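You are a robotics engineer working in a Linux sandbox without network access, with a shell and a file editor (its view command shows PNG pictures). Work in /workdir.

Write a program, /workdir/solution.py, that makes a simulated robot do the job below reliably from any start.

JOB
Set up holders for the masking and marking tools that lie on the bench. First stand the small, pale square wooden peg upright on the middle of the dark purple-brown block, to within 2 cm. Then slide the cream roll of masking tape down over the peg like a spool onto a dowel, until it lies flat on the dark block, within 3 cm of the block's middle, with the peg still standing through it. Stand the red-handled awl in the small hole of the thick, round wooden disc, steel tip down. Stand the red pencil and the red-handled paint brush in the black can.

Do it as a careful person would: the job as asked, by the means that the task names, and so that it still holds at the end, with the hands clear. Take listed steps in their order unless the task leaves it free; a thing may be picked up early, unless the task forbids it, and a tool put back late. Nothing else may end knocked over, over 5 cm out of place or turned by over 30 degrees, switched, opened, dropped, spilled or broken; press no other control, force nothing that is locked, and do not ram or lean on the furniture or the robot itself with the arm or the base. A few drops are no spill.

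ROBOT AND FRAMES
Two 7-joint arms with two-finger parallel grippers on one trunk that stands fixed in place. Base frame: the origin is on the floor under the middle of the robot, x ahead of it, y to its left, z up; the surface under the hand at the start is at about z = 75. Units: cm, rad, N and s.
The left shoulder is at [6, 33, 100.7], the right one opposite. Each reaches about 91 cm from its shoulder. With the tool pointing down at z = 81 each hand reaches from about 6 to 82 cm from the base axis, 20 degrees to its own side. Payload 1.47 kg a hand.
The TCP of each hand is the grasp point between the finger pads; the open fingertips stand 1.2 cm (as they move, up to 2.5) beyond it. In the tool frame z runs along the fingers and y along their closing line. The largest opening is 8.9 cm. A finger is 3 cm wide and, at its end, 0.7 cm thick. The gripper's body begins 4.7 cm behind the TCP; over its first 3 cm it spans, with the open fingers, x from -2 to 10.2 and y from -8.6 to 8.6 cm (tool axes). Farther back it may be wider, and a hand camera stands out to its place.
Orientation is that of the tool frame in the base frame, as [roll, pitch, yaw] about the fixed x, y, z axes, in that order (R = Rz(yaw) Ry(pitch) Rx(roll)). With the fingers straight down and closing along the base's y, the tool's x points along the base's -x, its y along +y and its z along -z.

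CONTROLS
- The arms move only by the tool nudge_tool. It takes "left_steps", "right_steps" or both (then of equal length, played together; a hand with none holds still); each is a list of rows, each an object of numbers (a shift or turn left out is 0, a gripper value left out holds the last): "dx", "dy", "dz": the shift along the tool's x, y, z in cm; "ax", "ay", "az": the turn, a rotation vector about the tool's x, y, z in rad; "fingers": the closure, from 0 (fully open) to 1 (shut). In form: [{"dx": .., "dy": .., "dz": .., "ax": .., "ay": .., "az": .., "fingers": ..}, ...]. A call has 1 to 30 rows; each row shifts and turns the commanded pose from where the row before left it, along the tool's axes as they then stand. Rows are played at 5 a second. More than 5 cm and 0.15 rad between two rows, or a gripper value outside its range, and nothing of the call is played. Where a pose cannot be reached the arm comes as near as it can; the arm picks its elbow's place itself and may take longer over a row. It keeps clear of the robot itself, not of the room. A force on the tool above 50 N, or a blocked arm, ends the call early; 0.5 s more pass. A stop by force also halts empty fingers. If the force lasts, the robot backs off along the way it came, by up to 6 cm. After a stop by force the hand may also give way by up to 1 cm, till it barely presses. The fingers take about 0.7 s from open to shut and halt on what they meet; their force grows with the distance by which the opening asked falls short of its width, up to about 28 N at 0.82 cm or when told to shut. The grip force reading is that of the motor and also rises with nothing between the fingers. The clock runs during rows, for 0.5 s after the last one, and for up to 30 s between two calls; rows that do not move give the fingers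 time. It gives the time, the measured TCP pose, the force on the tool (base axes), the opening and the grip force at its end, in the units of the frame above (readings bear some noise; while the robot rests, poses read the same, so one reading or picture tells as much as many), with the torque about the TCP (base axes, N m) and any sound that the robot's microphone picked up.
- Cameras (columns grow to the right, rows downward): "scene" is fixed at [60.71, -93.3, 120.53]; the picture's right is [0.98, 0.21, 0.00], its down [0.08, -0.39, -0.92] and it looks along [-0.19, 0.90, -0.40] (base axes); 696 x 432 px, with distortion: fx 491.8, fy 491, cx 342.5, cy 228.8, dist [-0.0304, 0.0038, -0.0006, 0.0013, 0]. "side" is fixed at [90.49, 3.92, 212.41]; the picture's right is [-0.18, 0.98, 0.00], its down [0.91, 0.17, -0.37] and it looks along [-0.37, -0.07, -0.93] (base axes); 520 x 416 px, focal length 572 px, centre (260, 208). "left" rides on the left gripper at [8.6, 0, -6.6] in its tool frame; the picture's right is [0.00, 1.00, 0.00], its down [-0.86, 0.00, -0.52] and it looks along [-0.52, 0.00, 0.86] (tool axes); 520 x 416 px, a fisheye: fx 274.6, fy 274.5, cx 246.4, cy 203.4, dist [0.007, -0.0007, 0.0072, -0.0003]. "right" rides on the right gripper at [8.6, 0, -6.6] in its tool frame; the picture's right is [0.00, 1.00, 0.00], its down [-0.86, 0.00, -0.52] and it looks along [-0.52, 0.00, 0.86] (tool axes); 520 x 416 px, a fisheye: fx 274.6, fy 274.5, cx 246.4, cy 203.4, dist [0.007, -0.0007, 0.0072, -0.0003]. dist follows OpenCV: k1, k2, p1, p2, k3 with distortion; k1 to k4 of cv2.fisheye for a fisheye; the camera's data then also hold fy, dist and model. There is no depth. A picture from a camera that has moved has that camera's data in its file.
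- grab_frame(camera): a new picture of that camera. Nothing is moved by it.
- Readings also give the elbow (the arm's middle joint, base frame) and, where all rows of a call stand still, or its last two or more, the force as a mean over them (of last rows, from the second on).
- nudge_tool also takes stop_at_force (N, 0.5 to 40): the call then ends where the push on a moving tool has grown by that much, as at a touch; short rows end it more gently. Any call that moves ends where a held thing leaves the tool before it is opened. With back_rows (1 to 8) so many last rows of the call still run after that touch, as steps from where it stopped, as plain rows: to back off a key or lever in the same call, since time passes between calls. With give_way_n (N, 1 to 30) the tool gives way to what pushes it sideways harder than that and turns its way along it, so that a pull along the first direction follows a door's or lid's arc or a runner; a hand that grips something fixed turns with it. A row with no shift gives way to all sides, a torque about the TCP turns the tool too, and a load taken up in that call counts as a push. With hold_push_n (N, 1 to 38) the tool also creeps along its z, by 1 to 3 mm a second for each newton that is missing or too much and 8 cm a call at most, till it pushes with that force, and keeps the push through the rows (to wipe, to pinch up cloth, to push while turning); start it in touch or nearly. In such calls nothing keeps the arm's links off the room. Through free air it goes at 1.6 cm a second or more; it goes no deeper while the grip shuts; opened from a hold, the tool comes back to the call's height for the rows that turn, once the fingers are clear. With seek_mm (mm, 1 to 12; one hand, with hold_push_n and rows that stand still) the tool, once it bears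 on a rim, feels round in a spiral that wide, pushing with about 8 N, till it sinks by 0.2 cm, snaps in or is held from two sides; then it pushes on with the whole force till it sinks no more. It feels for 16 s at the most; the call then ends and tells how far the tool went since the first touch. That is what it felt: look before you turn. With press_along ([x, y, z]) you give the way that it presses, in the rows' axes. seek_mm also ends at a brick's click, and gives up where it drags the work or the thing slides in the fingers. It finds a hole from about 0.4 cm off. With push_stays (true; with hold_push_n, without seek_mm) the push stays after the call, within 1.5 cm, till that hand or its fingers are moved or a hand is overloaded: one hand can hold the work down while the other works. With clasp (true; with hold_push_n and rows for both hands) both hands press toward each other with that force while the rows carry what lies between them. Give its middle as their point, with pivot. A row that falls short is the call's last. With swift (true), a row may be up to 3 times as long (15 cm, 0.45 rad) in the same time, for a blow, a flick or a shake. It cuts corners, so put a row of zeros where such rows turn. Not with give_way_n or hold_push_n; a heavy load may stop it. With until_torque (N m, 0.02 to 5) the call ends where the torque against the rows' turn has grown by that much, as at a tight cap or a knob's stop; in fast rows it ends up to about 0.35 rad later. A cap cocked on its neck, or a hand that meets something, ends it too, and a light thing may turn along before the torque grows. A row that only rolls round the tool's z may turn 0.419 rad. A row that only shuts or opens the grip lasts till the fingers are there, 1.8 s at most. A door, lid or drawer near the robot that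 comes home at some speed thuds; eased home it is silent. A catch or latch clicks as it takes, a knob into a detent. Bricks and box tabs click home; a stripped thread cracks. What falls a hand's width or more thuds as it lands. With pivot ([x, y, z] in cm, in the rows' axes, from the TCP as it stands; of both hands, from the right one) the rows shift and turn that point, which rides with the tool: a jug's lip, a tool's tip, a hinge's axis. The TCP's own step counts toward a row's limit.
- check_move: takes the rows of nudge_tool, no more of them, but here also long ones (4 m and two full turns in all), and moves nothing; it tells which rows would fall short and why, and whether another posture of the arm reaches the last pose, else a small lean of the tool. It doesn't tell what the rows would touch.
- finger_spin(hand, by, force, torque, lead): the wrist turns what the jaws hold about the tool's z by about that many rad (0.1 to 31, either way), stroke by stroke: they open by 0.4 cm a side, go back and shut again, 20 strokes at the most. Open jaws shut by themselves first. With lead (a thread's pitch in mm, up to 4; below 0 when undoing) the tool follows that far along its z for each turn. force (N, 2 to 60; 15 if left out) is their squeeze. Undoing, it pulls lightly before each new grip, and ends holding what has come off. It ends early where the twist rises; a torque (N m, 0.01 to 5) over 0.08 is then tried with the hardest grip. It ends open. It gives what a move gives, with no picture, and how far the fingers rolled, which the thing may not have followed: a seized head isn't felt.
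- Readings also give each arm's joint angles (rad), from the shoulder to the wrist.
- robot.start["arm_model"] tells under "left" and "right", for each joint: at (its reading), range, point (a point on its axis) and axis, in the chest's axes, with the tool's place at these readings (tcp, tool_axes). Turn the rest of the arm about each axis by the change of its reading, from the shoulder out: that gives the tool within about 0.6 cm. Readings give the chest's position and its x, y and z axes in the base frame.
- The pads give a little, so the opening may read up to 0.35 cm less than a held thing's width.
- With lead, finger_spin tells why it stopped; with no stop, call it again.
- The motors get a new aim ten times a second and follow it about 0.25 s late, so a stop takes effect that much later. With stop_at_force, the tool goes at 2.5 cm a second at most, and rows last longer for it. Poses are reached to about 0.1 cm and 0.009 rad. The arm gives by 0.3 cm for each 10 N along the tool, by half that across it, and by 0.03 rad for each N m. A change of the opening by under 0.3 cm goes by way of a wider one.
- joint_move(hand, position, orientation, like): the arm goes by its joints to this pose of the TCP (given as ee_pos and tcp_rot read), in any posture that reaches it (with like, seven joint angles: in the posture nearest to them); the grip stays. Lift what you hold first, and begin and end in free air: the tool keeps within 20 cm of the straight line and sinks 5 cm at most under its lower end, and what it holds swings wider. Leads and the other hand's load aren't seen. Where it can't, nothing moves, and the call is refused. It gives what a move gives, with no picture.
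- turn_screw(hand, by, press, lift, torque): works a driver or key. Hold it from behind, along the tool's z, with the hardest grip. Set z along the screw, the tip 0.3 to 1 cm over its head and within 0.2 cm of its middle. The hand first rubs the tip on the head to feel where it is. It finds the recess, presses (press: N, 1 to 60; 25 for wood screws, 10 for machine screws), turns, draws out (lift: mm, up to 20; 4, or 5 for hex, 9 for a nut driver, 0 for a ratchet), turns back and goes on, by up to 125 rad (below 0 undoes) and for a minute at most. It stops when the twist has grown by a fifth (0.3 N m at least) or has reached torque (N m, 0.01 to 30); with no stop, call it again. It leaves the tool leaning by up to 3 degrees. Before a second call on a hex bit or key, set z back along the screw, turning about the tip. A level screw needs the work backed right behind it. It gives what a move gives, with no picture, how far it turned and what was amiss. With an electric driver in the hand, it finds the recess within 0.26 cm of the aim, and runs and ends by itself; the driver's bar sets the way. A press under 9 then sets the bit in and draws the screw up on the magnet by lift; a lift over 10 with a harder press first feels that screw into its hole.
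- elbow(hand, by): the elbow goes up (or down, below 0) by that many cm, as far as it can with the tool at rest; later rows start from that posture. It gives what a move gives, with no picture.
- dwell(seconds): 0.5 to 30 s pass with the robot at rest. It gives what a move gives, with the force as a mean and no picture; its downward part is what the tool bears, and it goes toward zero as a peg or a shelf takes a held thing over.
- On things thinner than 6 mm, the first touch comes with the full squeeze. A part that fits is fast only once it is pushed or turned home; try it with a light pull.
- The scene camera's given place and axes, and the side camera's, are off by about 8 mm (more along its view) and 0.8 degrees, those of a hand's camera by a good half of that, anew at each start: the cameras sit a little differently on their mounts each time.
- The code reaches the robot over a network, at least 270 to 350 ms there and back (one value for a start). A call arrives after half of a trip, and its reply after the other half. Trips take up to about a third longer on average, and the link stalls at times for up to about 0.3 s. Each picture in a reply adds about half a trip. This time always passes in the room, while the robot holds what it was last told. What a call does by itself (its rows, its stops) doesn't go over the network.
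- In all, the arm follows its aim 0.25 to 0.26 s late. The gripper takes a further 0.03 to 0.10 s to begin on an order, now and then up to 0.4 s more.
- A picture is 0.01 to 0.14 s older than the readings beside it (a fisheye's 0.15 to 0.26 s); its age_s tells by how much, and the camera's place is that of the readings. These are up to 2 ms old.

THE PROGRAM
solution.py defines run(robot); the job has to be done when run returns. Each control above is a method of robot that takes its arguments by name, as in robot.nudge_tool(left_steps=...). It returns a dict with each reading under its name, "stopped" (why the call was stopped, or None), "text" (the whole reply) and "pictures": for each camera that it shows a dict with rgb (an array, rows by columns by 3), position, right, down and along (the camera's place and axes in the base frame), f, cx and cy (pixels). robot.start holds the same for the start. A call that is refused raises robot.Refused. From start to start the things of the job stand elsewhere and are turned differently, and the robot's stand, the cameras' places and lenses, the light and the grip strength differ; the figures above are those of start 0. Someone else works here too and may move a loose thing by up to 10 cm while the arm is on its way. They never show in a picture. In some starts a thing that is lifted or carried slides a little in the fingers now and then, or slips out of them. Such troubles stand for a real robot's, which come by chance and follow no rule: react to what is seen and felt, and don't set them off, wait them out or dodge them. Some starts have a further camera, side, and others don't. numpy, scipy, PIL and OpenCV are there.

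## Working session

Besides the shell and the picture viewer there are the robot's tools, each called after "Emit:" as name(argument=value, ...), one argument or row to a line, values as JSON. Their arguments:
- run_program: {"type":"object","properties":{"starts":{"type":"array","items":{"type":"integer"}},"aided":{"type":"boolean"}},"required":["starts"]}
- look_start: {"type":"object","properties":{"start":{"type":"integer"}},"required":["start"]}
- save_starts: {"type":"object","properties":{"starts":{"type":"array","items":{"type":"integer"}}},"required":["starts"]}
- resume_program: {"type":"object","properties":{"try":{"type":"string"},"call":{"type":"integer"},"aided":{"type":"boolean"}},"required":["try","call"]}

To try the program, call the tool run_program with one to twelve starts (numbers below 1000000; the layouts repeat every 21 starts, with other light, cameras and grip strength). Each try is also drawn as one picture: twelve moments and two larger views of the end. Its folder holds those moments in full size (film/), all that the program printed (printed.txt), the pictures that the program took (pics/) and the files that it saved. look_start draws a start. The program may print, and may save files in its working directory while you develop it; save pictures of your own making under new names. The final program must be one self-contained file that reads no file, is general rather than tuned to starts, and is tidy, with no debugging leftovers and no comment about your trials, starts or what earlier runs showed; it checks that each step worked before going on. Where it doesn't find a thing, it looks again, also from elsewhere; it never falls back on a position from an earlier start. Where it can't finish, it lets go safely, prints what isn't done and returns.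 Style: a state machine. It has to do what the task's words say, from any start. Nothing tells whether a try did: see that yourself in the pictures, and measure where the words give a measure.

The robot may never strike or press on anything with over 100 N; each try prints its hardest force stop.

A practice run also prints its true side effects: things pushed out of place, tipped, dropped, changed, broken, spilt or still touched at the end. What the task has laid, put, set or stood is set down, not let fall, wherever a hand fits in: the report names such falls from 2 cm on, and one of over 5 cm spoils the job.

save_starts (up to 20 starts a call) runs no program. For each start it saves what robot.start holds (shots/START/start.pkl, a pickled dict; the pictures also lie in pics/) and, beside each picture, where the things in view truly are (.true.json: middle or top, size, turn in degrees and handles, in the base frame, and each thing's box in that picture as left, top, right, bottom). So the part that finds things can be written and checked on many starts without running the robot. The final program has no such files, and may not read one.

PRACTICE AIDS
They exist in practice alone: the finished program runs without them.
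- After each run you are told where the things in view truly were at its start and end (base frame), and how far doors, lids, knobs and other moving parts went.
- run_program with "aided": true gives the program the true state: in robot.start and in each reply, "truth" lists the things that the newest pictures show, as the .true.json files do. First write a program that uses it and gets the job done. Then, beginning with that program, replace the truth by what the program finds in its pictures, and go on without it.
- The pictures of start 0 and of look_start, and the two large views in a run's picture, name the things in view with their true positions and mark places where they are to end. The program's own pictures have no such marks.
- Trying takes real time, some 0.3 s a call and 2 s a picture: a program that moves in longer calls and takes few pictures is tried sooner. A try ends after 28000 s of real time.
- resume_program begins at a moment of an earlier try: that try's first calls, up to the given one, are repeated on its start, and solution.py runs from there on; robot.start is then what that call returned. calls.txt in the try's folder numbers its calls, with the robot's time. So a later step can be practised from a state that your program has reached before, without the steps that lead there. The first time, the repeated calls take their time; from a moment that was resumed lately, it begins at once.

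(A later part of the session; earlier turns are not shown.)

```bash
cd /workdir/dev; cat parts/40_views.py parts/50_fitting.py
```

```text
# ------------------------------------------------------------------------------------ pictures

# Brightness, redness and yellowness as logarithms against the bench: usual value and spread.
TONES = {"black": ((-2.0, -0.15, -0.32), (0.9, 0.3, 0.3)),
         "purple": ((-0.75, 0.19, -0.22), (0.7, 0.13, 0.14)),
         "cream": ((0.46, -0.08, -0.06), (0.28, 0.1, 0.1)),
         "pine": ((0.0, 0.07, 0.18), (0.7, 0.1, 0.09)),
         "steel": ((0.25, -0.14, -0.22), (0.6, 0.15, 0.15)),
         "grey": ((-0.75, -0.03, -0.17), (0.55, 0.25, 0.25))}
LOGARITHMS = np.log(np.arange(256, dtype=np.float32) + 10)
TO_TONES = np.float32([[1 / 3, 1.5, 0], [1 / 3, -1.5, 1.5], [1 / 3, 0, -1.5]])


def edge_field(tones, softness):
    """Edge normals as vectors of doubled angle; strong edges approach length 1."""
    down, right = np.gradient(cv2.GaussianBlur(tones, (0, 0), 0.8), axis=(0, 1))
    xx, yy = dot(right, right), dot(down, down)
    return np.dstack([xx - yy, 2 * dot(right, down)]) / (xx + yy + softness ** 2)[..., None]


def doubled_normal(tangents):
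    x, y = np.moveaxis(unit(tangents), -1, 0)
    return np.stack([y * y - x * x, -2 * x * y], -1)


def sample(image, pixels):
    """The image's values at an array of pixels."""
    table = pixels.reshape(-1, pixels.shape[-2], 2).astype(np.float32)
    return cv2.remap(image, table, None, cv2.INTER_LINEAR).reshape(pixels.shape[:-1]
                                                                   + image.shape[2:])


class View:
    """A picture of a hand's fisheye camera, with its tones taken against the bench's tone; the
    usual one serves if too little of the bench shows. The robot's parts and the things on the
    bench are given as clouds of points."""

    def __init__(self, picture, side, mounting, usual, robot_parts, things):
        self.side, self.robot_parts = side, robot_parts
        self.focal = np.array([picture["f"], picture["fy"]])
        self.centre = np.array([picture["cx"], picture["cy"]])
        self.lens = np.append(np.array(picture["dist"])[::-1], 1)
        axes = np.column_stack([picture["right"], picture["down"], picture["along"]])
        self.nominal = frame(picture["position"], Rotation.from_matrix(axes).as_matrix())
        self.rgb = np.ascontiguousarray(picture["rgb"], np.uint8)
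        self.mount(mounting)
        bench = plane_grid(BENCH, 1.0, ((32, 76), (-56, 56))).reshape(-1, 3)
        near = self.sees(bench, self.hidden_by(self.depths, things)) & (norm(bench - self.eye) < 60)
        self.bench_tone = (np.median(sample(self.logs, self.project(bench[near])) @ TO_TONES, 0)
                           if near.sum() > 300 else usual)

    @property
    def logs(self):
        return cv2.LUT(self.rgb, LOGARITHMS)

    @cached_property
    def tones(self):
        tones = self.logs @ TO_TONES - self.bench_tone
        glare = (self.rgb.max(-1) > 250) & (self.rgb.min(-1) > 200)
        tones[glare, 1:] = TONES["cream"][0][1:]
        return tones

    @cached_property
    def edges(self):
        return cv2.GaussianBlur(edge_field(self.logs @ TO_TONES, 0.04), (0, 0), 1.0)

    def shelve(self):
        """Free the memory of all that can be derived from the picture again."""
        for name in ("tones", "edges"):
            vars(self).pop(name, None)

    def mount(self, mounting):
        """Apply the correction of the camera's place on its mount."""
        self.pose = self.nominal @ mounting
        self.eye = self.pose[:3, 3]
        depths = np.zeros(self.rgb.shape[:2], np.float32)
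        cv2.circle(depths, tuple(int(v) for v in self.centre), int(1.1 * self.focal[0]), 999, -1)
        depths[:2] = depths[-2:] = depths[:, :2] = depths[:, -2:] = 0
        self.depths = self.hidden_by(depths, self.robot_parts, 5)

    def project(self, points):
        x, y, z = np.moveaxis(local(self.pose, points), -1, 0)
        off_axis = np.hypot(x, y) + 1e-9
        angle = np.minimum(np.arctan2(off_axis, z), 1.5)
        scale = angle * np.polyval(self.lens, angle ** 2) / off_axis
        return self.centre + self.focal * np.stack([x * scale, y * scale], -1)

    def hidden_by(self, depths, clouds, rim=3):
        """How far one sees at each pixel once the hulls of these clouds stand in the way."""
        for cloud in clouds:
            ahead = local(self.pose, cloud)
            cloud = cloud[(ahead[:, 2] > 0.5) & (norm(ahead) > 4.5)]
            if len(cloud) > 3:
                hull = cv2.convexHull(self.project(cloud).astype(np.int32))
                depth = float(norm(cloud.mean(0) - self.eye))
                layer = cv2.fillConvexPoly(np.full_like(depths, 999), hull, depth)
                depths = np.minimum(depths, cv2.polylines(layer, [hull], True, depth, rim))
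        return depths

    def sees(self, points, depths, pixels=None):
        column, row = np.moveaxis(self.project(points) if pixels is None else pixels, -1, 0)
        reach = depths[np.clip(row, 0, depths.shape[0] - 1).astype(int),
                       np.clip(column, 0, depths.shape[1] - 1).astype(int)]
        return norm(points - self.eye) < reach


def bench_matches(views):
    """Marks in the bench's grain that two views share, as (view, view, rays, rays)."""
    step = 0.15
    grid = plane_grid(BENCH, step)
    grains, masks = [], []
    for view in views:
        pixels = np.vstack([view.project(strip) for strip in np.array_split(grid, 8)])
        light = sample(view.logs.mean(-1), pixels)
        fine, mid, coarse, wide = (cv2.GaussianBlur(light, (0, 0), s) for s in (1, 3, 7, 12))
        grains.append(np.clip(128 + 900 * (fine - coarse), 0, 255).astype(np.uint8))
        plain = (view.sees(grid, view.depths, pixels) & (np.abs(mid - wide) < 0.2)
                 & (norm(grid[..., :2] - view.eye[:2]) < 45))
        masks.append(cv2.erode(plain.astype(np.uint8), np.ones((23, 23), np.uint8)))
    for i, j in combinations(range(len(views)), 2):
        marks = cv2.goodFeaturesToTrack(grains[i], 40, 0.03, 20, mask=masks[i] & masks[j],
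                                        blockSize=11)
        if marks is None:
            continue
        found = cv2.calcOpticalFlowPyrLK(grains[i], grains[j], marks, None, winSize=(25, 25),
                                         maxLevel=2)[0]
        pairs = [(a, b) for a, b in zip(marks[:, 0], found[:, 0]) if norm(a - b) * step < 3.5
                 and cv2.matchTemplate(cv2.getRectSubPix(grains[i], (25, 25), a),
                                       cv2.getRectSubPix(grains[j], (25, 25), b),
                                       cv2.TM_CCOEFF_NORMED)[0, 0] > 0.8]
        if pairs:
            points = grid[0, 0] + np.array(pairs)[..., ::-1] @ np.eye(2, 3) * step
            yield i, j, local(views[i].pose, points[:, 0]), local(views[j].pose, points[:, 1])


def calibrate(views):
    """The corrections of both cameras' mounts that make the views agree on the bench's grain."""
    matches = list(bench_matches(views))
    if sum(len(match[2]) for match in matches) < 60:
        raise Setback("the cameras find too few marks on the bench")
    spread = np.array([0.5, 0.5, 0.8, 0.009, 0.009, 0.009] * 2)

    def mountings(values):
        return dict(zip(SIDES, nudged(np.eye(4), (values * spread).reshape(2, 6), np.eye(4))))

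    def gaps(values):
        mounts = mountings(values)
        poses = [view.nominal @ mounts[view.side] for view in views]
        return np.vstack([on_bench(poses[i], a) - on_bench(poses[j], b) for i, j, a, b in matches])

    def on_bench(pose, rays):
        rays = rays @ pose[:3, :3].T
        return pose[:2, 3] + rays[:, :2] * (BENCH - pose[2, 3]) / rays[:, 2:]

    values = np.zeros(12)
    slopes = np.stack([(gaps(0.1 * e) - gaps(values)).ravel() / 0.1 for e in np.eye(12)], 1)
    for tolerance in (1, 0.5, 0.25, 0.12, 0.08, 0.08, 0.08, 0.08):
        gap = gaps(values)
        weights = np.repeat(100 / (1 + (gap ** 2).sum(1) / tolerance ** 2) ** 2, 2)
        values = values - np.linalg.solve(slopes.T @ (slopes * weights[:, None]) + np.eye(12),
                                          slopes.T @ (weights * gap.ravel()) + values)
    return mountings(values)


def stereo_points(a, b):
    """Points of the scene, from two views that were taken at the same height."""
    step, base = 0.25, norm(b.eye - a.eye)
    along = unit((b.eye - a.eye) * (1, 1, 0))
    lowest = -int(0.7 * base / step)
    count = 16 * int(2.0 * base / step / 16 + 1)
    columns = np.arange(-42 - (lowest + count) * step, 42 - lowest * step, step)
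    grid = ((a.eye + b.eye) / 2 * (1, 1, 0) + BENCH * Z + columns[None, :, None] * along
            + np.arange(-42, 42, step)[:, None, None] * np.cross(Z, along))
    images = [np.clip(60 * sample(v.logs, v.project(grid)) - 110, 0, 255).astype(np.uint8)
              for v in (a, b)]
    matcher = cv2.StereoSGBM_create(lowest, count, 5, P1=150, P2=1200, disp12MaxDiff=1,
                                    preFilterCap=31, uniquenessRatio=12, speckleWindowSize=60,
                                    speckleRange=1)
    disparity = matcher.compute(*images) / 16
    valid = disparity > -5
    offset = disparity[valid, None] * step
    points = grid[valid] + (a.eye - grid[valid]) * offset / (base + offset)
    return points[a.sees(points, a.depths) & b.sees(points, b.depths)]


def height_map(views):
    """Heights over the bench for each square centimetre of AREA; NaN where nothing was seen."""
    shape = plane_grid(0, 1.0).shape[:2]
    maps = []
    for a, b in combinations(views, 2):
        if a.side == b.side and 8 < norm(a.eye - b.eye) < 24:
            points = stereo_points(a, b)
            counts = np.histogramdd(points + (0.5, 0.5, 0.25 - BENCH), shape + (50,),
                                    AREA + ((-1, 24),))[0]
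            above = np.cumsum(counts[..., ::-1], -1) >= 5
            maps.append(np.where(above[..., -1], above.sum(-1) / 2 - 1.5, np.nan))
    maps = np.array(maps)
    backers = np.array([(np.abs(maps - one) <= 1.0).sum(0) for one in maps])
    heights = np.take_along_axis(maps, (backers + np.nan_to_num(maps) / 99).argmax(0)[None], 0)[0]
    return np.where(backers.max(0) >= 2, heights, np.nan)
# ------------------------------------------------------------------- finding things in pictures

def likeness(tones, colour):
    """How well tones match a colour. A plain part only counts, against a match, if it is red."""
    if colour in TONES:
        usual, spread = np.float32(TONES[colour])
        return np.exp(-0.5 * norm((tones - usual) / spread) ** 2)
    return np.clip((tones[..., 1] - 0.3) / 0.4, 0, 1) * (1 if colour == "red" else -1)


def closeness(view, points):
    return 1 / (1 + (norm(points - view.eye) / 38) ** 6)


class Matcher:
    """Compares poses of a shape with what some views show; other clouds may hide it."""

    def __init__(self, shape, views, others):
        self.shape = shape
        self.sights = [(view, view.hidden_by(view.depths, others)) for view in views]

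    def blank_out(self, cloud):
        """Let nothing count where this cloud shows, whether it is in front or behind."""
        for view, depths in self.sights:
            depths[view.hidden_by(np.full_like(depths, np.inf), [cloud]) < 999] = 0

    def best_sights(self, pose):
        cloud = placed(pose, self.shape.cloud[::5])
        worth = np.array([(view.sees(cloud, depths) * closeness(view, cloud)).mean()
                          for view, depths in self.sights])
        return [self.sights[i] for i in np.argsort(-worth)[:4] if worth[i] >= 0.1 * worth.max()]

    def outline(self, poses, view, depths):
        """The outline's points in the shape's frame, pixels, tangents there and which show."""
        points, tangents, seen = self.shape.outline(placed(inv(poses), view.eye[None])[..., 0, :])
        pixels = view.project(placed(poses, points))
        tangents = view.project(placed(poses, points + 0.1 * tangents)) - pixels
        return points, pixels, tangents, seen & view.sees(placed(poses, points), depths, pixels)

    def score(self, poses):
        """For poses near each other: how well each matches, from 0 to 1."""
        shape = self.shape
        edge = edge_mass = colour = colour_mass = 0
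        for view, depths in self.best_sights(poses[0]):
            weight = closeness(view, poses[0, :3, 3])
            _, pixels, tangents, seen = self.outline(poses, view, depths)
            along = dot(sample(view.edges, pixels), doubled_normal(tangents))
            edge = edge + weight * (along * seen).sum(-1)
            edge_mass = edge_mass + weight * (seen.sum(-1) + 5)
            spots = placed(poses, shape.spots)
            pixels = view.project(spots)
            seen = view.sees(spots, depths, pixels)
            if shape.normals is not None:
                normals = shape.normals @ np.swapaxes(poses[:, :3, :3], 1, 2)
                seen &= dot(unit(view.eye - spots), normals) > 0.15
            tones = sample(view.tones, pixels)
            for name in set(shape.colours):
                these = shape.colours == name
                alike = likeness(tones[:, these], name) * seen[:, these]
                colour = colour + weight * alike.sum(-1)
            colour_mass = colour_mass + weight * ((seen & (shape.colours != "plain")).sum(-1) + 1)
        return np.sqrt(np.maximum(edge / edge_mass, 0) * np.maximum(colour / colour_mass, 0.05))

    def coverage(self, pose, within):
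        """The share of the shape that the best of the views within this distance has in sight."""
        cloud = placed(pose, self.shape.cloud)
        return max([view.sees(cloud, depths).mean() for view, depths in self.sights
                    if norm(view.eye - pose[:3, 3]) < within], default=0)

    def refine(self, pose, spread, basis=None, tries=60):
        """The best pose near this one, and its score. The spread tells how far it may shift and
        turn along the axes of the basis."""
        basis = frame(pose[:3, 3]) if basis is None else basis
        best = np.zeros(6)
        for scale in (1, 0.4, 0.15):
            changes = np.vstack([best, best + scale * RANDOM.normal(size=(tries, 6))])
            scores = self.score(nudged(pose, changes * spread, basis))
            best = changes[np.argmax(scores - 0.004 * (changes ** 2).sum(1))]
        sights = self.best_sights(nudged(pose, best * spread, basis))
        for reach in (4, 3, 2, 2):
            poses = nudged(pose, (best + 0.01 * np.eye(7, 6, -1)) * spread, basis)
            slopes, gaps = map(np.concatenate, zip(*(self.edge_gaps(poses, *sight, reach)
                                                     for sight in sights)))
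            best = best + np.linalg.solve(slopes.T @ slopes + np.eye(6), slopes.T @ gaps - best)
        pose = nudged(pose, best * spread, basis)
        return pose, self.score(pose[None])[0]

    def roam(self, pose, spread, basis, count, allowed=lambda poses: 1):
        """The most promising of the allowed poses in a wide spread around this one."""
        changes = np.zeros((1, 6))
        for scale in (1, 0.3, 0.12):
            changes = np.repeat(changes, count // len(changes), 0)
            changes += scale * RANDOM.normal(size=changes.shape)
            poses = nudged(pose, changes * spread, basis)
            worth = self.score(np.vstack([pose[None], poses]))[1:] * allowed(poses)
            best = np.argsort(0.002 * dot(changes, changes) - worth)[:count // 40]
            changes = changes[best]
        return poses[best]

    def edge_gaps(self, poses, view, depths, reach):
        """Weighted gaps from the first pose's outline to the nearest edges in the picture, and
        how the outline moves on the way to each further pose."""
        points, pixels, tangents, seen = self.outline(poses[0], view, depths)
        normals = unit(tangents)[:, ::-1] * (1, -1)
        offsets = np.arange(-reach - 0.5, reach + 0.6, 0.5)
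        profiles = np.exp(sample(view.logs, pixels[:, None] + offsets[:, None] * normals[:, None]))
        steepness = norm(profiles[:, 2:] - profiles[:, :-2]) / profiles.mean((1, 2))[:, None]
        offsets = offsets[1:-1]
        peak = offsets[(steepness * np.exp(-(offsets / reach) ** 2)).argmax(1)]
        mass = steepness ** 3 * np.exp(-(offsets - peak[:, None]) ** 2 / 2)
        gaps = (mass * offsets).sum(1) / (mass.sum(1) + 1e-12)
        weights = seen * np.minimum(steepness.max(1) / 0.15, 1) / (1 + (2 * gaps / reach) ** 2)
        moves = dot(view.project(placed(poses[1:], points)) - pixels, normals).T / 0.01
        return moves * weights[:, None] / 2, gaps * weights / 2

    def grain(self, pose):
        """How the streaks of the wood run across each of a box's two pairs of long faces."""
        across, along = np.meshgrid(*[np.linspace(-0.8, 0.8, 33)] * 2)
        face, streaks = np.dstack([np.ones_like(across), across, along]), np.zeros((2, 33))
        for (view, depths), quarter in product(self.sights, range(4)):
            facing = turn(Z, 90 * quarter)
            points = placed(pose, placed(facing, face) * self.shape.half)
            sight = view.eye - points[16, 16]
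            slant = dot(unit(sight), (pose @ facing)[:3, 0])
            if slant > 0.2 and norm(sight) < 50 and view.sees(points, depths).mean() > 0.9:
                light = sample(view.tones, view.project(points))[..., 0].mean(0)
                fine, coarse = (ndimage.gaussian_filter1d(light, s, mode="nearest") for s in (1, 2))
                streaks[quarter % 2] += (unit((fine - coarse) * np.hanning(33) ** 0.5)
                                         * slant / norm(sight))
        return streaks

    def level_fields(self, grid, colours):
        """Edges and likeness to the colours on a level grid, as a mean over the views."""
        fields, mass = 0, 0.05
        for view, depths in self.sights:
            pixels = view.project(grid)
            tones = sample(view.tones, pixels)
            weight = np.float32(view.sees(grid, depths, pixels) * closeness(view, grid))[..., None]
            layers = [edge_field(tones, 0.07)] + [likeness(tones, colour) for colour in colours]
            fields, mass = fields + weight * np.dstack(layers), mass + weight
        return np.moveaxis(cv2.GaussianBlur(fields / mass, (0, 0), 0.7), 2, 0)

    def proposals(self, rest, area, count):
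        """Likely poses of the shape as it rests like this, anywhere in the area and at any yaw."""
        shape, step, colours = self.shape, 0.3, sorted(set(self.shape.colours))
        top = placed(rest, shape.spots)[:, 2].max()
        grid = plane_grid(top, step, area)
        rows, columns = grid.shape[:2]
        size = [fft.next_fast_len(n + 32, True) for n in (rows, columns)]
        spectra = fft.rfft2(self.level_fields(grid, colours), size)
        poses = [turn(Z, yaw) @ rest for yaw in shape.yaws]
        best, chosen = np.full((rows, columns), -1.0), np.zeros((rows, columns), int)
        for index, pose in enumerate(poses):
            points, tangents, _ = shape.outline(local(pose, 999 * Z))
            directions = doubled_normal((tangents @ pose[:3, :3].T)[:, 1::-1])
            kernel = np.zeros((len(spectra), *size), np.float32)
            for layers, points, values in (
                    (kernel[:2], placed(pose, points), 1.5 * directions),
                    (kernel[2:], placed(pose, shape.spots), shape.colours[:, None] == colours)):
                level = points[:, 2] > top - 0.8
                cells = np.rint(-points[level, :2] / step).astype(int)
                np.add.at(layers, (slice(None), *cells.T), values[level].T / level.sum())
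            response = fft.irfft2((spectra * fft.rfft2(kernel)).sum(0), size)[:rows, :columns]
            chosen[response > best] = index
            best = np.maximum(best, response)
        peaks = np.argwhere(best == ndimage.maximum_filter(best, 9))
        peaks = peaks[np.argsort(-best[tuple(peaks.T)])[:count]]
        return [shift(*grid[i, j, :2]) @ poses[chosen[i, j]] for i, j in peaks]


def tip_beside_hole(view, hole):
    """A view's measure of how far a dark, upright spike hangs beside a small hole: the direction
    across the view and the distance along it. None if the two cannot be made out."""
    step, sight = 0.04, unit(view.eye - hole)
    aside = unit(np.cross(Z, sight))
    up = np.cross(sight, aside)
    across, along = np.arange(-30, 31) * step, np.arange(-30, 85) * step
    grid = hole + across[:, None] * aside + along[:, None, None] * up
    light = ndimage.gaussian_filter(sample(view.tones, view.project(grid))[..., 0], 1.5)
    beside = np.minimum(np.roll(light, 11, 1), np.roll(light, -11, 1))
    ridge = np.where(np.abs(across) < 0.7, beside - light, 0)
    spot = np.minimum(ridge, np.roll(light, 11, 0) - light)[15:46]
    row = 15 + ndimage.gaussian_filter(spot, 2).max(1).argmax()
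    first = row + int(max(1.2 * up[2], 0.5) / step)
    profiles = [ridge[row - 1:row + 2].mean(0), ridge[first:first + 22].mean(0)]
    if spot.max() < 0.2 or profiles[1].max() < 0.08:
        return None
    hole_at, tip_at = (np.average(across, weights=np.maximum(profile - 0.5 * profile.max(), 0))
                       for profile in profiles)
    return aside, tip_at - hole_at
```

Emit:
run_program(
  starts=[500,501,502,503,504,505,506,507,508,509,510,511],
  aided=false,
)

```text
start 500: the program ran to its end; ended at 490 s after 209 calls; force stops 0; side effects: none; picture: runs/017_start500/film.png
truly, at the start (base frame, cm): upright wood block middle [70.1, 12.5, 78.9], turned 98.0 degrees; dark wood block middle [44.6, 5.8, 77.2], turned -177.0 degrees; masking tape middle [48.6, 30.2, 76.2], turned 43.0 degrees; red-handled awl middle [52.5, -7.0, 75.4], turned -90.0 degrees; bored round plinth middle [36.5, -24.5, 77.3], turned -159.0 degrees; pencil middle [52.4, -45.4, 75.4], turned 161.0 degrees; black can middle [56.0, -27.1, 81.0], turned 168.0 degrees; paint brush middle [46.8, -55.5, 75.7], turned -19.0 degrees
truly, at the end (base frame, cm): upright wood block middle [44.7, 5.8, 83.4], turned 76.0 degrees; dark wood block middle [44.6, 5.8, 77.2], turned -177.0 degrees; masking tape middle [44.5, 4.9, 80.7], turned 62.0 degrees; red-handled awl middle [36.3, -24.6, 84.1], turned -151.0 degrees; bored round plinth middle [36.5, -24.5, 77.3], turned -159.0 degrees; pencil middle [55.6, -26.5, 82.5], turned -67.0 degrees; black can middle [56.0, -27.1, 81.0], turned 168.0 degrees; paint brush middle [53.4, -29.5, 84.2], turned 38.0 degrees
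truly, parts that move: kitchen scale tare button slides from 0 (shut) to 2 (open) mm: -0 at the start, -0 to -0 on the way, -0 at the end
stand the peg on the block: done
slide the tape over the peg: done
stand the awl in the disc: done
stand the pencil in the can: done
stand the brush in the can: done
slide the tape over the peg: done
stand the awl in the disc: done
All done.

start 501: the program ran to its end; ended at 517 s after 244 calls; force stops 0; side effects: none; picture: runs/017_start501/film.png
truly, at the start (base frame, cm): upright wood block middle [49.8, 4.3, 78.9], turned 120.0 degrees; dark wood block middle [26.7, 0.0, 77.2], turned -86.0 degrees; masking tape middle [51.7, 20.6, 76.2], turned -88.0 degrees; red-handled awl middle [42.5, -2.0, 75.4], turned -90.0 degrees; bored round plinth middle [30.8, -14.6, 77.3], turned 103.0 degrees; pencil middle [47.8, -45.4, 75.4], turned -78.0 degrees; black can middle [43.1, -27.8, 81.0], turned -10.0 degrees; paint brush middle [25.7, -37.5, 75.7], turned -86.0 degrees
truly, at the end (base frame, cm): upright wood block middle [26.6, 0.1, 83.4], turned 136.0 degrees; dark wood block middle [26.7, 0.0, 77.2], turned -86.0 degrees; masking tape middle [27.3, -0.4, 80.7], turned -114.0 degrees; red-handled awl middle [30.7, -14.4, 84.1], turned -77.0 degrees; bored round plinth middle [30.8, -14.6, 77.3], turned 103.0 degrees; pencil middle [44.8, -29.3, 82.9], turned -106.0 degrees; black can middle [43.1, -27.8, 81.0], turned -10.0 degrees; paint brush middle [44.4, -27.8, 83.0], turned 158.0 degrees; wax tin lid middle [55.0, 38.0, 78.8], turned -90.0 degrees; wax tin middle [55.0, 38.0, 77.0], turned -90.0 degrees; kitchen scale tare button middle [57.4, -66.5, 76.9], slid to -0.0 (shut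 0.0, open 0.2)
truly, parts that move: kitchen scale tare button slides from 0 (shut) to 2 (open) mm: -0 at the start, -0 to -0 on the way, -0 at the end
stand the peg on the block: done
slide the tape over the peg: done
stand the awl in the disc: done
stand the pencil in the can: done
LOWER: the left hand fell short
stand the brush in the can: done
slide the tape over the peg: done
stand the awl in the disc: done
All done.

start 502: the program ran to its end; ended at 472 s after 215 calls; force stops 0; side effects: none; picture: runs/017_start502/film.png
truly, at the start (base frame, cm): upright wood block middle [36.8, 1.3, 78.9], turned 36.0 degrees; dark wood block middle [29.7, 16.1, 77.2], turned -104.0 degrees; masking tape middle [40.0, 39.5, 76.2], turned -106.0 degrees; red-handled awl middle [42.5, -7.0, 75.4], turned -90.0 degrees; bored round plinth middle [30.2, -30.3, 77.3], turned 166.0 degrees; pencil middle [53.3, -27.8, 75.4], turned -138.0 degrees; black can middle [56.2, -13.3, 81.0], turned -89.0 degrees; paint brush middle [32.5, -51.5, 75.7], turned 175.0 degrees
truly, at the end (base frame, cm): upright wood block middle [29.7, 16.0, 83.4], turned 59.0 degrees; dark wood block middle [29.7, 16.1, 77.2], turned -104.0 degrees; masking tape middle [29.3, 15.3, 80.7], turned -104.0 degrees; red-handled awl middle [30.5, -30.7, 84.1], turned -28.0 degrees; bored round plinth middle [30.2, -30.3, 77.3], turned 166.0 degrees; pencil middle [58.4, -14.5, 83.2], turned -74.0 degrees; black can middle [56.2, -13.3, 81.0], turned -89.0 degrees; paint brush middle [57.3, -13.4, 82.9], turned 175.0 degrees; wax cake middle [54.0, 46.0, 75.9], turned -90.0 degrees; wax tin lid middle [55.0, 33.0, 78.8], turned -90.0 degrees; wax tin middle [55.0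, 33.0, 77.0], turned -90.0 degrees
truly, parts that move: kitchen scale tare button slides from 0 (shut) to 2 (open) mm: -0 at the start, -0 to -0 on the way, -0 at the end
stand the peg on the block: done
slide the tape over the peg: done
stand the awl in the disc: done
stand the pencil in the can: done
stand the brush in the can: done
slide the tape over the peg: done
stand the awl in the disc: done
All done.

start 503: the program ran to its end; ended at 518 s after 221 calls; force stops 0; side effects: none; picture: runs/017_start503/film.png
truly, at the start (base frame, cm): upright wood block middle [44.9, 23.6, 78.9], turned -121.0 degrees; dark wood block middle [25.3, 18.1, 77.2], turned -70.0 degrees; masking tape middle [27.8, 49.2, 76.2], turned -141.0 degrees; red-handled awl middle [42.5, 3.0, 75.4], turned -90.0 degrees; bored round plinth middle [25.8, -9.5, 77.3], turned 101.0 degrees; pencil middle [59.5, -30.2, 75.4], turned -89.0 degrees; black can middle [51.9, -5.8, 81.0], turned -111.0 degrees; paint brush middle [44.9, -44.1, 75.7], turned 90.0 degrees
truly, at the end (base frame, cm): upright wood block middle [25.3, 18.1, 83.4], turned -105.0 degrees; dark wood block middle [25.3, 18.1, 77.2], turned -70.0 degrees; masking tape middle [26.1, 18.1, 80.7], turned 160.0 degrees; red-handled awl middle [25.4, -9.7, 84.1], turned -43.0 degrees; bored round plinth middle [25.8, -9.5, 77.3], turned 101.0 degrees; pencil middle [54.0, -7.2, 83.0], turned -97.0 degrees; black can middle [51.9, -5.8, 81.0], turned -111.0 degrees; paint brush middle [52.9, -6.1, 82.9], turned 164.0 degrees; wax tin lid middle [55.0, 43.0, 78.8], turned -90.0 degrees; wax cake middle [54.0, 56.0, 75.9], turned -90.0 degrees; wax tin middle [55.0, 43.0, 77.0], turned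 -90.0 degrees; kitchen scale tare button middle [57.4, -61.5, 76.9], slid to -0.0 (shut 0.0, open 0.2)
truly, parts that move: kitchen scale tare button slides from 0 (shut) to 2 (open) mm: -0 at the start, -0 to -0 on the way, -0 at the end
stand the peg on the block: done
slide the tape over the peg: done
stand the awl in the disc: done
APPROACH: the pencil is not where it was
stand the pencil in the can: done
stand the brush in the can: done
slide the tape over the peg: done
stand the awl in the disc: done
All done.

start 504: the program ran to its end; ended at 563 s after 250 calls; force stops 0; side effects: none; picture: runs/017_start504/film.png
truly, at the start (base frame, cm): upright wood block middle [59.3, 13.4, 78.9], turned -116.0 degrees; dark wood block middle [47.6, 1.3, 77.2], turned 97.0 degrees; masking tape middle [40.6, 25.9, 76.2], turned 87.0 degrees; red-handled awl middle [52.5, -7.0, 75.4], turned -90.0 degrees; bored round plinth middle [36.3, -20.7, 77.3], turned 36.0 degrees; pencil middle [64.9, -34.9, 75.4], turned 87.0 degrees; black can middle [59.0, -16.3, 81.0], turned 25.0 degrees; paint brush middle [52.9, -37.1, 75.7], turned -139.0 degrees; wax tin lid middle [65.0, 33.0, 78.8], turned -90.0 degrees
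truly, at the end (base frame, cm): upright wood block middle [47.4, 1.4, 83.4], turned -133.0 degrees; dark wood block middle [47.6, 1.3, 77.2], turned 97.0 degrees; masking tape middle [48.0, 1.0, 80.7], turned 59.0 degrees; red-handled awl middle [36.6, -21.4, 84.0], turned 27.0 degrees; bored round plinth middle [36.3, -20.7, 77.3], turned 36.0 degrees; pencil middle [61.5, -16.6, 82.9], turned 102.0 degrees; black can middle [59.0, -16.3, 81.0], turned 25.0 degrees; paint brush middle [60.2, -16.2, 83.0], turned 173.0 degrees
truly, parts that move: kitchen scale tare button slides from 0 (shut) to 2 (open) mm: -0 at the start, -0 to -0 on the way, -0 at the end
stand the peg on the block: done
stand the peg on the block: done
slide the tape over the peg: done
stand the awl in the disc: done
stand the pencil in the can: done
stand the brush in the can: done
slide the tape over the peg: done
stand the awl in the disc: done
All done.

start 505: the program ran to its end; ended at 539 s after 234 calls; force stops 0; side effects: none; picture: runs/017_start505/film.png
truly, at the start (base frame, cm): upright wood block middle [47.7, 1.6, 78.9], turned -165.0 degrees; dark wood block middle [34.6, 3.6, 77.2], turned 108.0 degrees; masking tape middle [42.9, 26.3, 76.2], turned 125.0 degrees; red-handled awl middle [47.5, -7.0, 75.4], turned -90.0 degrees; bored round plinth middle [33.0, -28.1, 77.3], turned 160.0 degrees; pencil middle [70.5, -29.3, 75.4], turned -165.0 degrees; black can middle [52.4, -16.2, 81.0], turned 2.0 degrees; paint brush middle [54.2, -33.0, 75.7], turned 59.0 degrees; wax tin lid middle [60.0, 33.0, 78.8], turned -90.0 degrees
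truly, at the end (base frame, cm): upright wood block middle [34.6, 3.6, 83.4], turned -179.0 degrees; dark wood block middle [34.6, 3.6, 77.2], turned 108.0 degrees; masking tape middle [35.5, 3.8, 80.7], turned 96.0 degrees; red-handled awl middle [32.4, -28.5, 84.0], turned -111.0 degrees; bored round plinth middle [33.0, -28.1, 77.3], turned 160.0 degrees; pencil middle [54.2, -17.9, 83.0], turned -111.0 degrees; black can middle [52.4, -16.2, 81.0], turned 2.0 degrees; paint brush middle [53.6, -16.6, 83.1], turned 154.0 degrees; wax cake middle [59.0, 46.0, 75.9], turned -90.0 degrees
truly, parts that move: kitchen scale tare button slides from 0 (shut) to 2 (open) mm: -0 at the start, -0 to -0 on the way, -0 at the end
stand the peg on the block: done
slide the tape over the peg: done
APPROACH: the awl is not where it was
stand the awl in the disc: done
stand the pencil in the can: done
stand the brush in the can: done
slide the tape over the peg: done
stand the awl in the disc: done
All done.

start 506: the program ran to its end; ended at 480 s after 214 calls; force stops 0; side effects: none; picture: runs/017_start506/film.png
truly, at the start (base frame, cm): upright wood block middle [56.6, 34.6, 78.9], turned 118.0 degrees; dark wood block middle [38.5, 7.0, 77.2], turned -160.0 degrees; masking tape middle [63.0, 15.0, 76.2], turned -132.0 degrees; red-handled awl middle [52.5, -2.0, 75.4], turned -90.0 degrees; bored round plinth middle [44.4, -19.0, 77.3], turned -58.0 degrees; pencil middle [61.1, -34.5, 75.4], turned 153.0 degrees; black can middle [59.6, -10.9, 81.0], turned -10.0 degrees; paint brush middle [37.7, -46.3, 75.7], turned 35.0 degrees
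truly, at the end (base frame, cm): upright wood block middle [38.7, 6.9, 83.4], turned 76.0 degrees; dark wood block middle [38.5, 7.0, 77.2], turned -160.0 degrees; masking tape middle [39.5, 6.8, 80.7], turned -175.0 degrees; red-handled awl middle [44.1, -19.0, 84.1], turned -136.0 degrees; bored round plinth middle [44.4, -19.0, 77.3], turned -58.0 degrees; pencil middle [59.6, -8.9, 83.2], turned 87.0 degrees; black can middle [59.6, -10.9, 81.0], turned -10.0 degrees; paint brush middle [56.2, -10.9, 84.2], turned -9.0 degrees
truly, parts that move: kitchen scale tare button slides from 0 (shut) to 2 (open) mm: -0 at the start, -0 to -0 on the way, -0 at the end
stand the peg on the block: done
slide the tape over the peg: done
stand the awl in the disc: done
stand the pencil in the can: done
stand the brush in the can: done
slide the tape over the peg: done
stand the awl in the disc: done
All done.

start 507: the program ran to its end; ended at 486 s after 212 calls; force stops 0; side effects: none; picture: runs/017_start507/film.png
truly, at the start (base frame, cm): upright wood block middle [52.6, 4.1, 78.9], turned 111.0 degrees; dark wood block middle [35.2, 0.2, 77.2], turned -166.0 degrees; masking tape middle [38.0, 15.4, 76.2], turned 26.0 degrees; red-handled awl middle [47.5, -7.0, 75.4], turned -90.0 degrees; bored round plinth middle [45.6, -24.4, 77.3], turned -152.0 degrees; pencil middle [62.3, -46.6, 75.4], turned -67.0 degrees; black can middle [59.9, -17.5, 81.0], turned 5.0 degrees; paint brush middle [50.4, -43.9, 75.7], turned -82.0 degrees; wax tin lid middle [60.0, 33.0, 78.8], turned -90.0 degrees
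truly, at the end (base frame, cm): upright wood block middle [35.1, 0.0, 83.4], turned 91.0 degrees; dark wood block middle [35.2, 0.2, 77.2], turned -166.0 degrees; masking tape middle [35.3, 0.6, 80.7], turned 88.0 degrees; red-handled awl middle [45.5, -25.1, 84.0], turned -150.0 degrees; bored round plinth middle [45.5, -24.3, 77.3], turned -151.0 degrees; pencil middle [62.2, -17.2, 82.8], turned -101.0 degrees; black can middle [59.9, -17.5, 81.0], turned 5.0 degrees; paint brush middle [61.0, -17.8, 83.0], turned 175.0 degrees; wax cake middle [59.0, 46.0, 75.9], turned -90.0 degrees
truly, parts that move: kitchen scale tare button slides from 0 (shut) to 2 (open) mm: -0 at the start, -0 to -0 on the way, -0 at the end
stand the peg on the block: done
slide the tape over the peg: done
stand the awl in the disc: done
stand the pencil in the can: done
stand the brush in the can: done
slide the tape over the peg: done
stand the awl in the disc: done
All done.

start 508: the program ran to its end; ended at 516 s after 219 calls; force stops 0; side effects: none; picture: runs/017_start508/film.png
truly, at the start (base frame, cm): upright wood block middle [45.1, -6.5, 78.9], turned -66.0 degrees; dark wood block middle [26.5, 5.8, 77.2], turned 150.0 degrees; masking tape middle [29.1, 22.3, 76.2], turned -158.0 degrees; red-handled awl middle [42.5, -2.0, 75.4], turned -90.0 degrees; bored round plinth middle [32.0, -10.9, 77.3], turned -77.0 degrees; pencil middle [61.9, -14.1, 75.4], turned 87.0 degrees; black can middle [46.4, -18.8, 81.0], turned -127.0 degrees; paint brush middle [43.6, -39.8, 75.7], turned 146.0 degrees; wax tin lid middle [55.0, 38.0, 78.8], turned -90.0 degrees
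truly, at the end (base frame, cm): upright wood block middle [26.5, 5.7, 83.4], turned -31.0 degrees; dark wood block middle [26.5, 5.8, 77.2], turned 150.0 degrees; masking tape middle [27.1, 6.2, 80.7], turned -134.0 degrees; red-handled awl middle [31.8, -11.6, 84.0], turned -59.0 degrees; bored round plinth middle [32.0, -10.9, 77.3], turned -77.0 degrees; pencil middle [44.7, -20.7, 82.9], turned 120.0 degrees; black can middle [46.4, -18.8, 81.0], turned -127.0 degrees; paint brush middle [45.6, -19.5, 82.9], turned 51.0 degrees; wax cake middle [54.0, 51.0, 75.9], turned -90.0 degrees; wax tin lid middle [55.0, 38.0, 78.8], turned -90.0 degrees; wax tin middle [55.0, 38.0, 77.0], turned -90.0 degrees; kitchen scale tare button middle [57.4, -66.5, 76.9], slid to -0.0 (shut 0.0, open 0.2)
truly, parts that move: kitchen scale tare button slides from 0 (shut) to 2 (open) mm: -0 at the start, -0 to -0 on the way, -0 at the end
stand the peg on the block: done
slide the tape over the peg: done
stand the awl in the disc: done
stand the pencil in the can: done
stand the brush in the can: done
slide the tape over the peg: done
stand the awl in the disc: done
All done.

start 509: the program ran to its end; ended at 481 s after 214 calls; force stops 0; side effects: none; picture: runs/017_start509/film.png
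truly, at the start (base frame, cm): upright wood block middle [57.2, 29.8, 78.9], turned -133.0 degrees; dark wood block middle [38.0, -14.5, 77.2], turned -91.0 degrees; masking tape middle [40.5, 21.1, 76.2], turned 171.0 degrees; red-handled awl middle [52.5, -2.0, 75.4], turned -90.0 degrees; bored round plinth middle [53.5, -16.8, 77.3], turned 50.0 degrees; pencil middle [58.8, -40.0, 75.4], turned -84.0 degrees; black can middle [57.9, 6.7, 81.0], turned 22.0 degrees; paint brush middle [44.5, -45.6, 75.7], turned -145.0 degrees
truly, at the end (base frame, cm): upright wood block middle [38.0, -14.3, 83.4], turned 180.0 degrees; dark wood block middle [38.0, -14.5, 77.2], turned -91.0 degrees; masking tape middle [38.9, -14.1, 80.7], turned 172.0 degrees; red-handled awl middle [53.8, -17.0, 84.1], turned -163.0 degrees; bored round plinth middle [53.5, -16.8, 77.3], turned 50.0 degrees; pencil middle [57.7, 7.4, 82.5], turned -72.0 degrees; black can middle [57.9, 6.7, 81.0], turned 22.0 degrees; paint brush middle [59.8, 7.3, 84.2], turned 13.0 degrees
truly, parts that move: kitchen scale tare button slides from 0 (shut) to 2 (open) mm: -0 at the start, -0 to -0 on the way, -0 at the end
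stand the peg on the block: done
slide the tape over the peg: done
stand the awl in the disc: done
stand the pencil in the can: done
stand the brush in the can: done
slide the tape over the peg: done
stand the awl in the disc: done
All done.

start 510: the program ran to its end; ended at 467 s after 216 calls; force stops 0; side effects: none; picture: runs/017_start510/film.png
truly, at the start (base frame, cm): upright wood block middle [65.5, 6.4, 78.9], turned -32.0 degrees; dark wood block middle [42.1, 16.2, 77.2], turned 145.0 degrees; masking tape middle [48.0, 36.1, 76.2], turned 37.0 degrees; red-handled awl middle [52.5, -2.0, 75.4], turned -90.0 degrees; bored round plinth middle [37.6, -30.1, 77.3], turned 95.0 degrees; pencil middle [66.4, -20.7, 75.4], turned -177.0 degrees; black can middle [65.4, -10.9, 81.0], turned -5.0 degrees; paint brush middle [53.7, -32.8, 75.7], turned -125.0 degrees
truly, at the end (base frame, cm): upright wood block middle [42.1, 16.3, 83.4], turned -30.0 degrees; dark wood block middle [42.1, 16.2, 77.2], turned 145.0 degrees; masking tape middle [42.9, 16.2, 80.7], turned -18.0 degrees; red-handled awl middle [37.8, -30.8, 84.0], turned -30.0 degrees; bored round plinth middle [37.6, -30.1, 77.3], turned 95.0 degrees; pencil middle [65.3, -11.7, 82.5], turned 100.0 degrees; black can middle [65.4, -10.9, 81.0], turned -5.0 degrees; paint brush middle [68.6, -10.9, 84.1], turned 168.0 degrees
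truly, parts that move: kitchen scale tare button slides from 0 (shut) to 2 (open) mm: -0 at the start, -0 to -0 on the way, -0 at the end
stand the peg on the block: done
slide the tape over the peg: done
stand the awl in the disc: done
stand the pencil in the can: done
stand the brush in the can: done
slide the tape over the peg: done
stand the awl in the disc: done
All done.

start 511: the program ran to its end; ended at 537 s after 236 calls; force stops 0; side effects: none; picture: runs/017_start511/film.png
truly, at the start (base frame, cm): upright wood block middle [61.9, 0.9, 78.9], turned 170.0 degrees; dark wood block middle [40.4, 4.3, 77.2], turned 22.0 degrees; masking tape middle [31.1, 22.2, 76.2], turned -158.0 degrees; red-handled awl middle [47.5, -7.0, 75.4], turned -90.0 degrees; bored round plinth middle [43.8, -17.8, 77.3], turned 123.0 degrees; pencil middle [59.6, -50.1, 75.4], turned -152.0 degrees; black can middle [62.3, -30.2, 81.0], turned 72.0 degrees; paint brush middle [44.1, -46.5, 75.7], turned -98.0 degrees
truly, at the end (base frame, cm): upright wood block middle [40.4, 4.4, 83.4], turned -178.0 degrees; dark wood block middle [40.4, 4.3, 77.2], turned 23.0 degrees; masking tape middle [41.2, 4.6, 80.7], turned -139.0 degrees; red-handled awl middle [44.0, -17.1, 84.0], turned -26.0 degrees; bored round plinth middle [43.8, -17.8, 77.3], turned 123.0 degrees; pencil middle [64.6, -29.5, 82.8], turned -93.0 degrees; black can middle [62.3, -30.2, 81.0], turned 72.0 degrees; paint brush middle [63.5, -30.3, 83.0], turned -177.0 degrees; wax cake middle [59.0, 46.0, 75.9], turned -90.0 degrees
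truly, parts that move: kitchen scale tare button slides from 0 (shut) to 2 (open) mm: -0 at the start, -0 to -0 on the way, -0 at the end
stand the peg on the block: done
slide the tape over the peg: done
stand the awl in the disc: done
stand the pencil in the can: done
APPROACH: the brush is not where it was
stand the brush in the can: done
slide the tape over the peg: done
stand the awl in the disc: done
All done.
```

View /workdir/runs/017_start501/film.png

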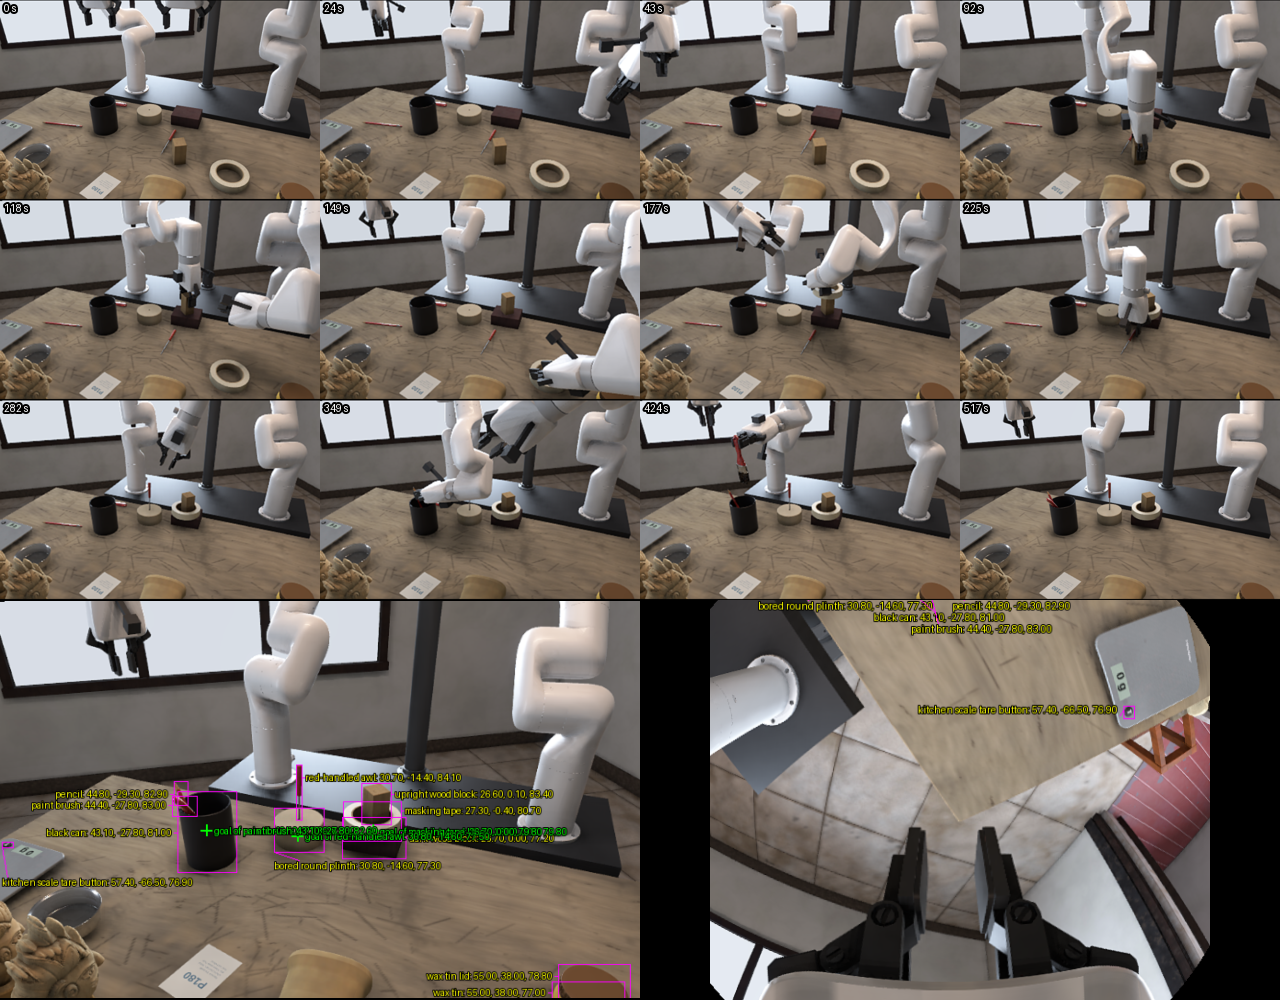

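```bash
cd /workdir; ls runs/017_start501 runs/017_start501/film; grep -n -i -B6 -A12 "short\|refus" runs/017_start501/calls.txt | cut -c1-220 | head -80
```

```text
runs/017_start501:
calls.txt
film
film.png
pics
printed.txt
solution.py

runs/017_start501/film:
00_0s.png
01_24s.png
02_43s.png
03_92s.png
04_118s.png
05_149s.png
06_177s.png
07_225s.png
08_282s.png
09_349s.png
10_424s.png
11_517s.png
```

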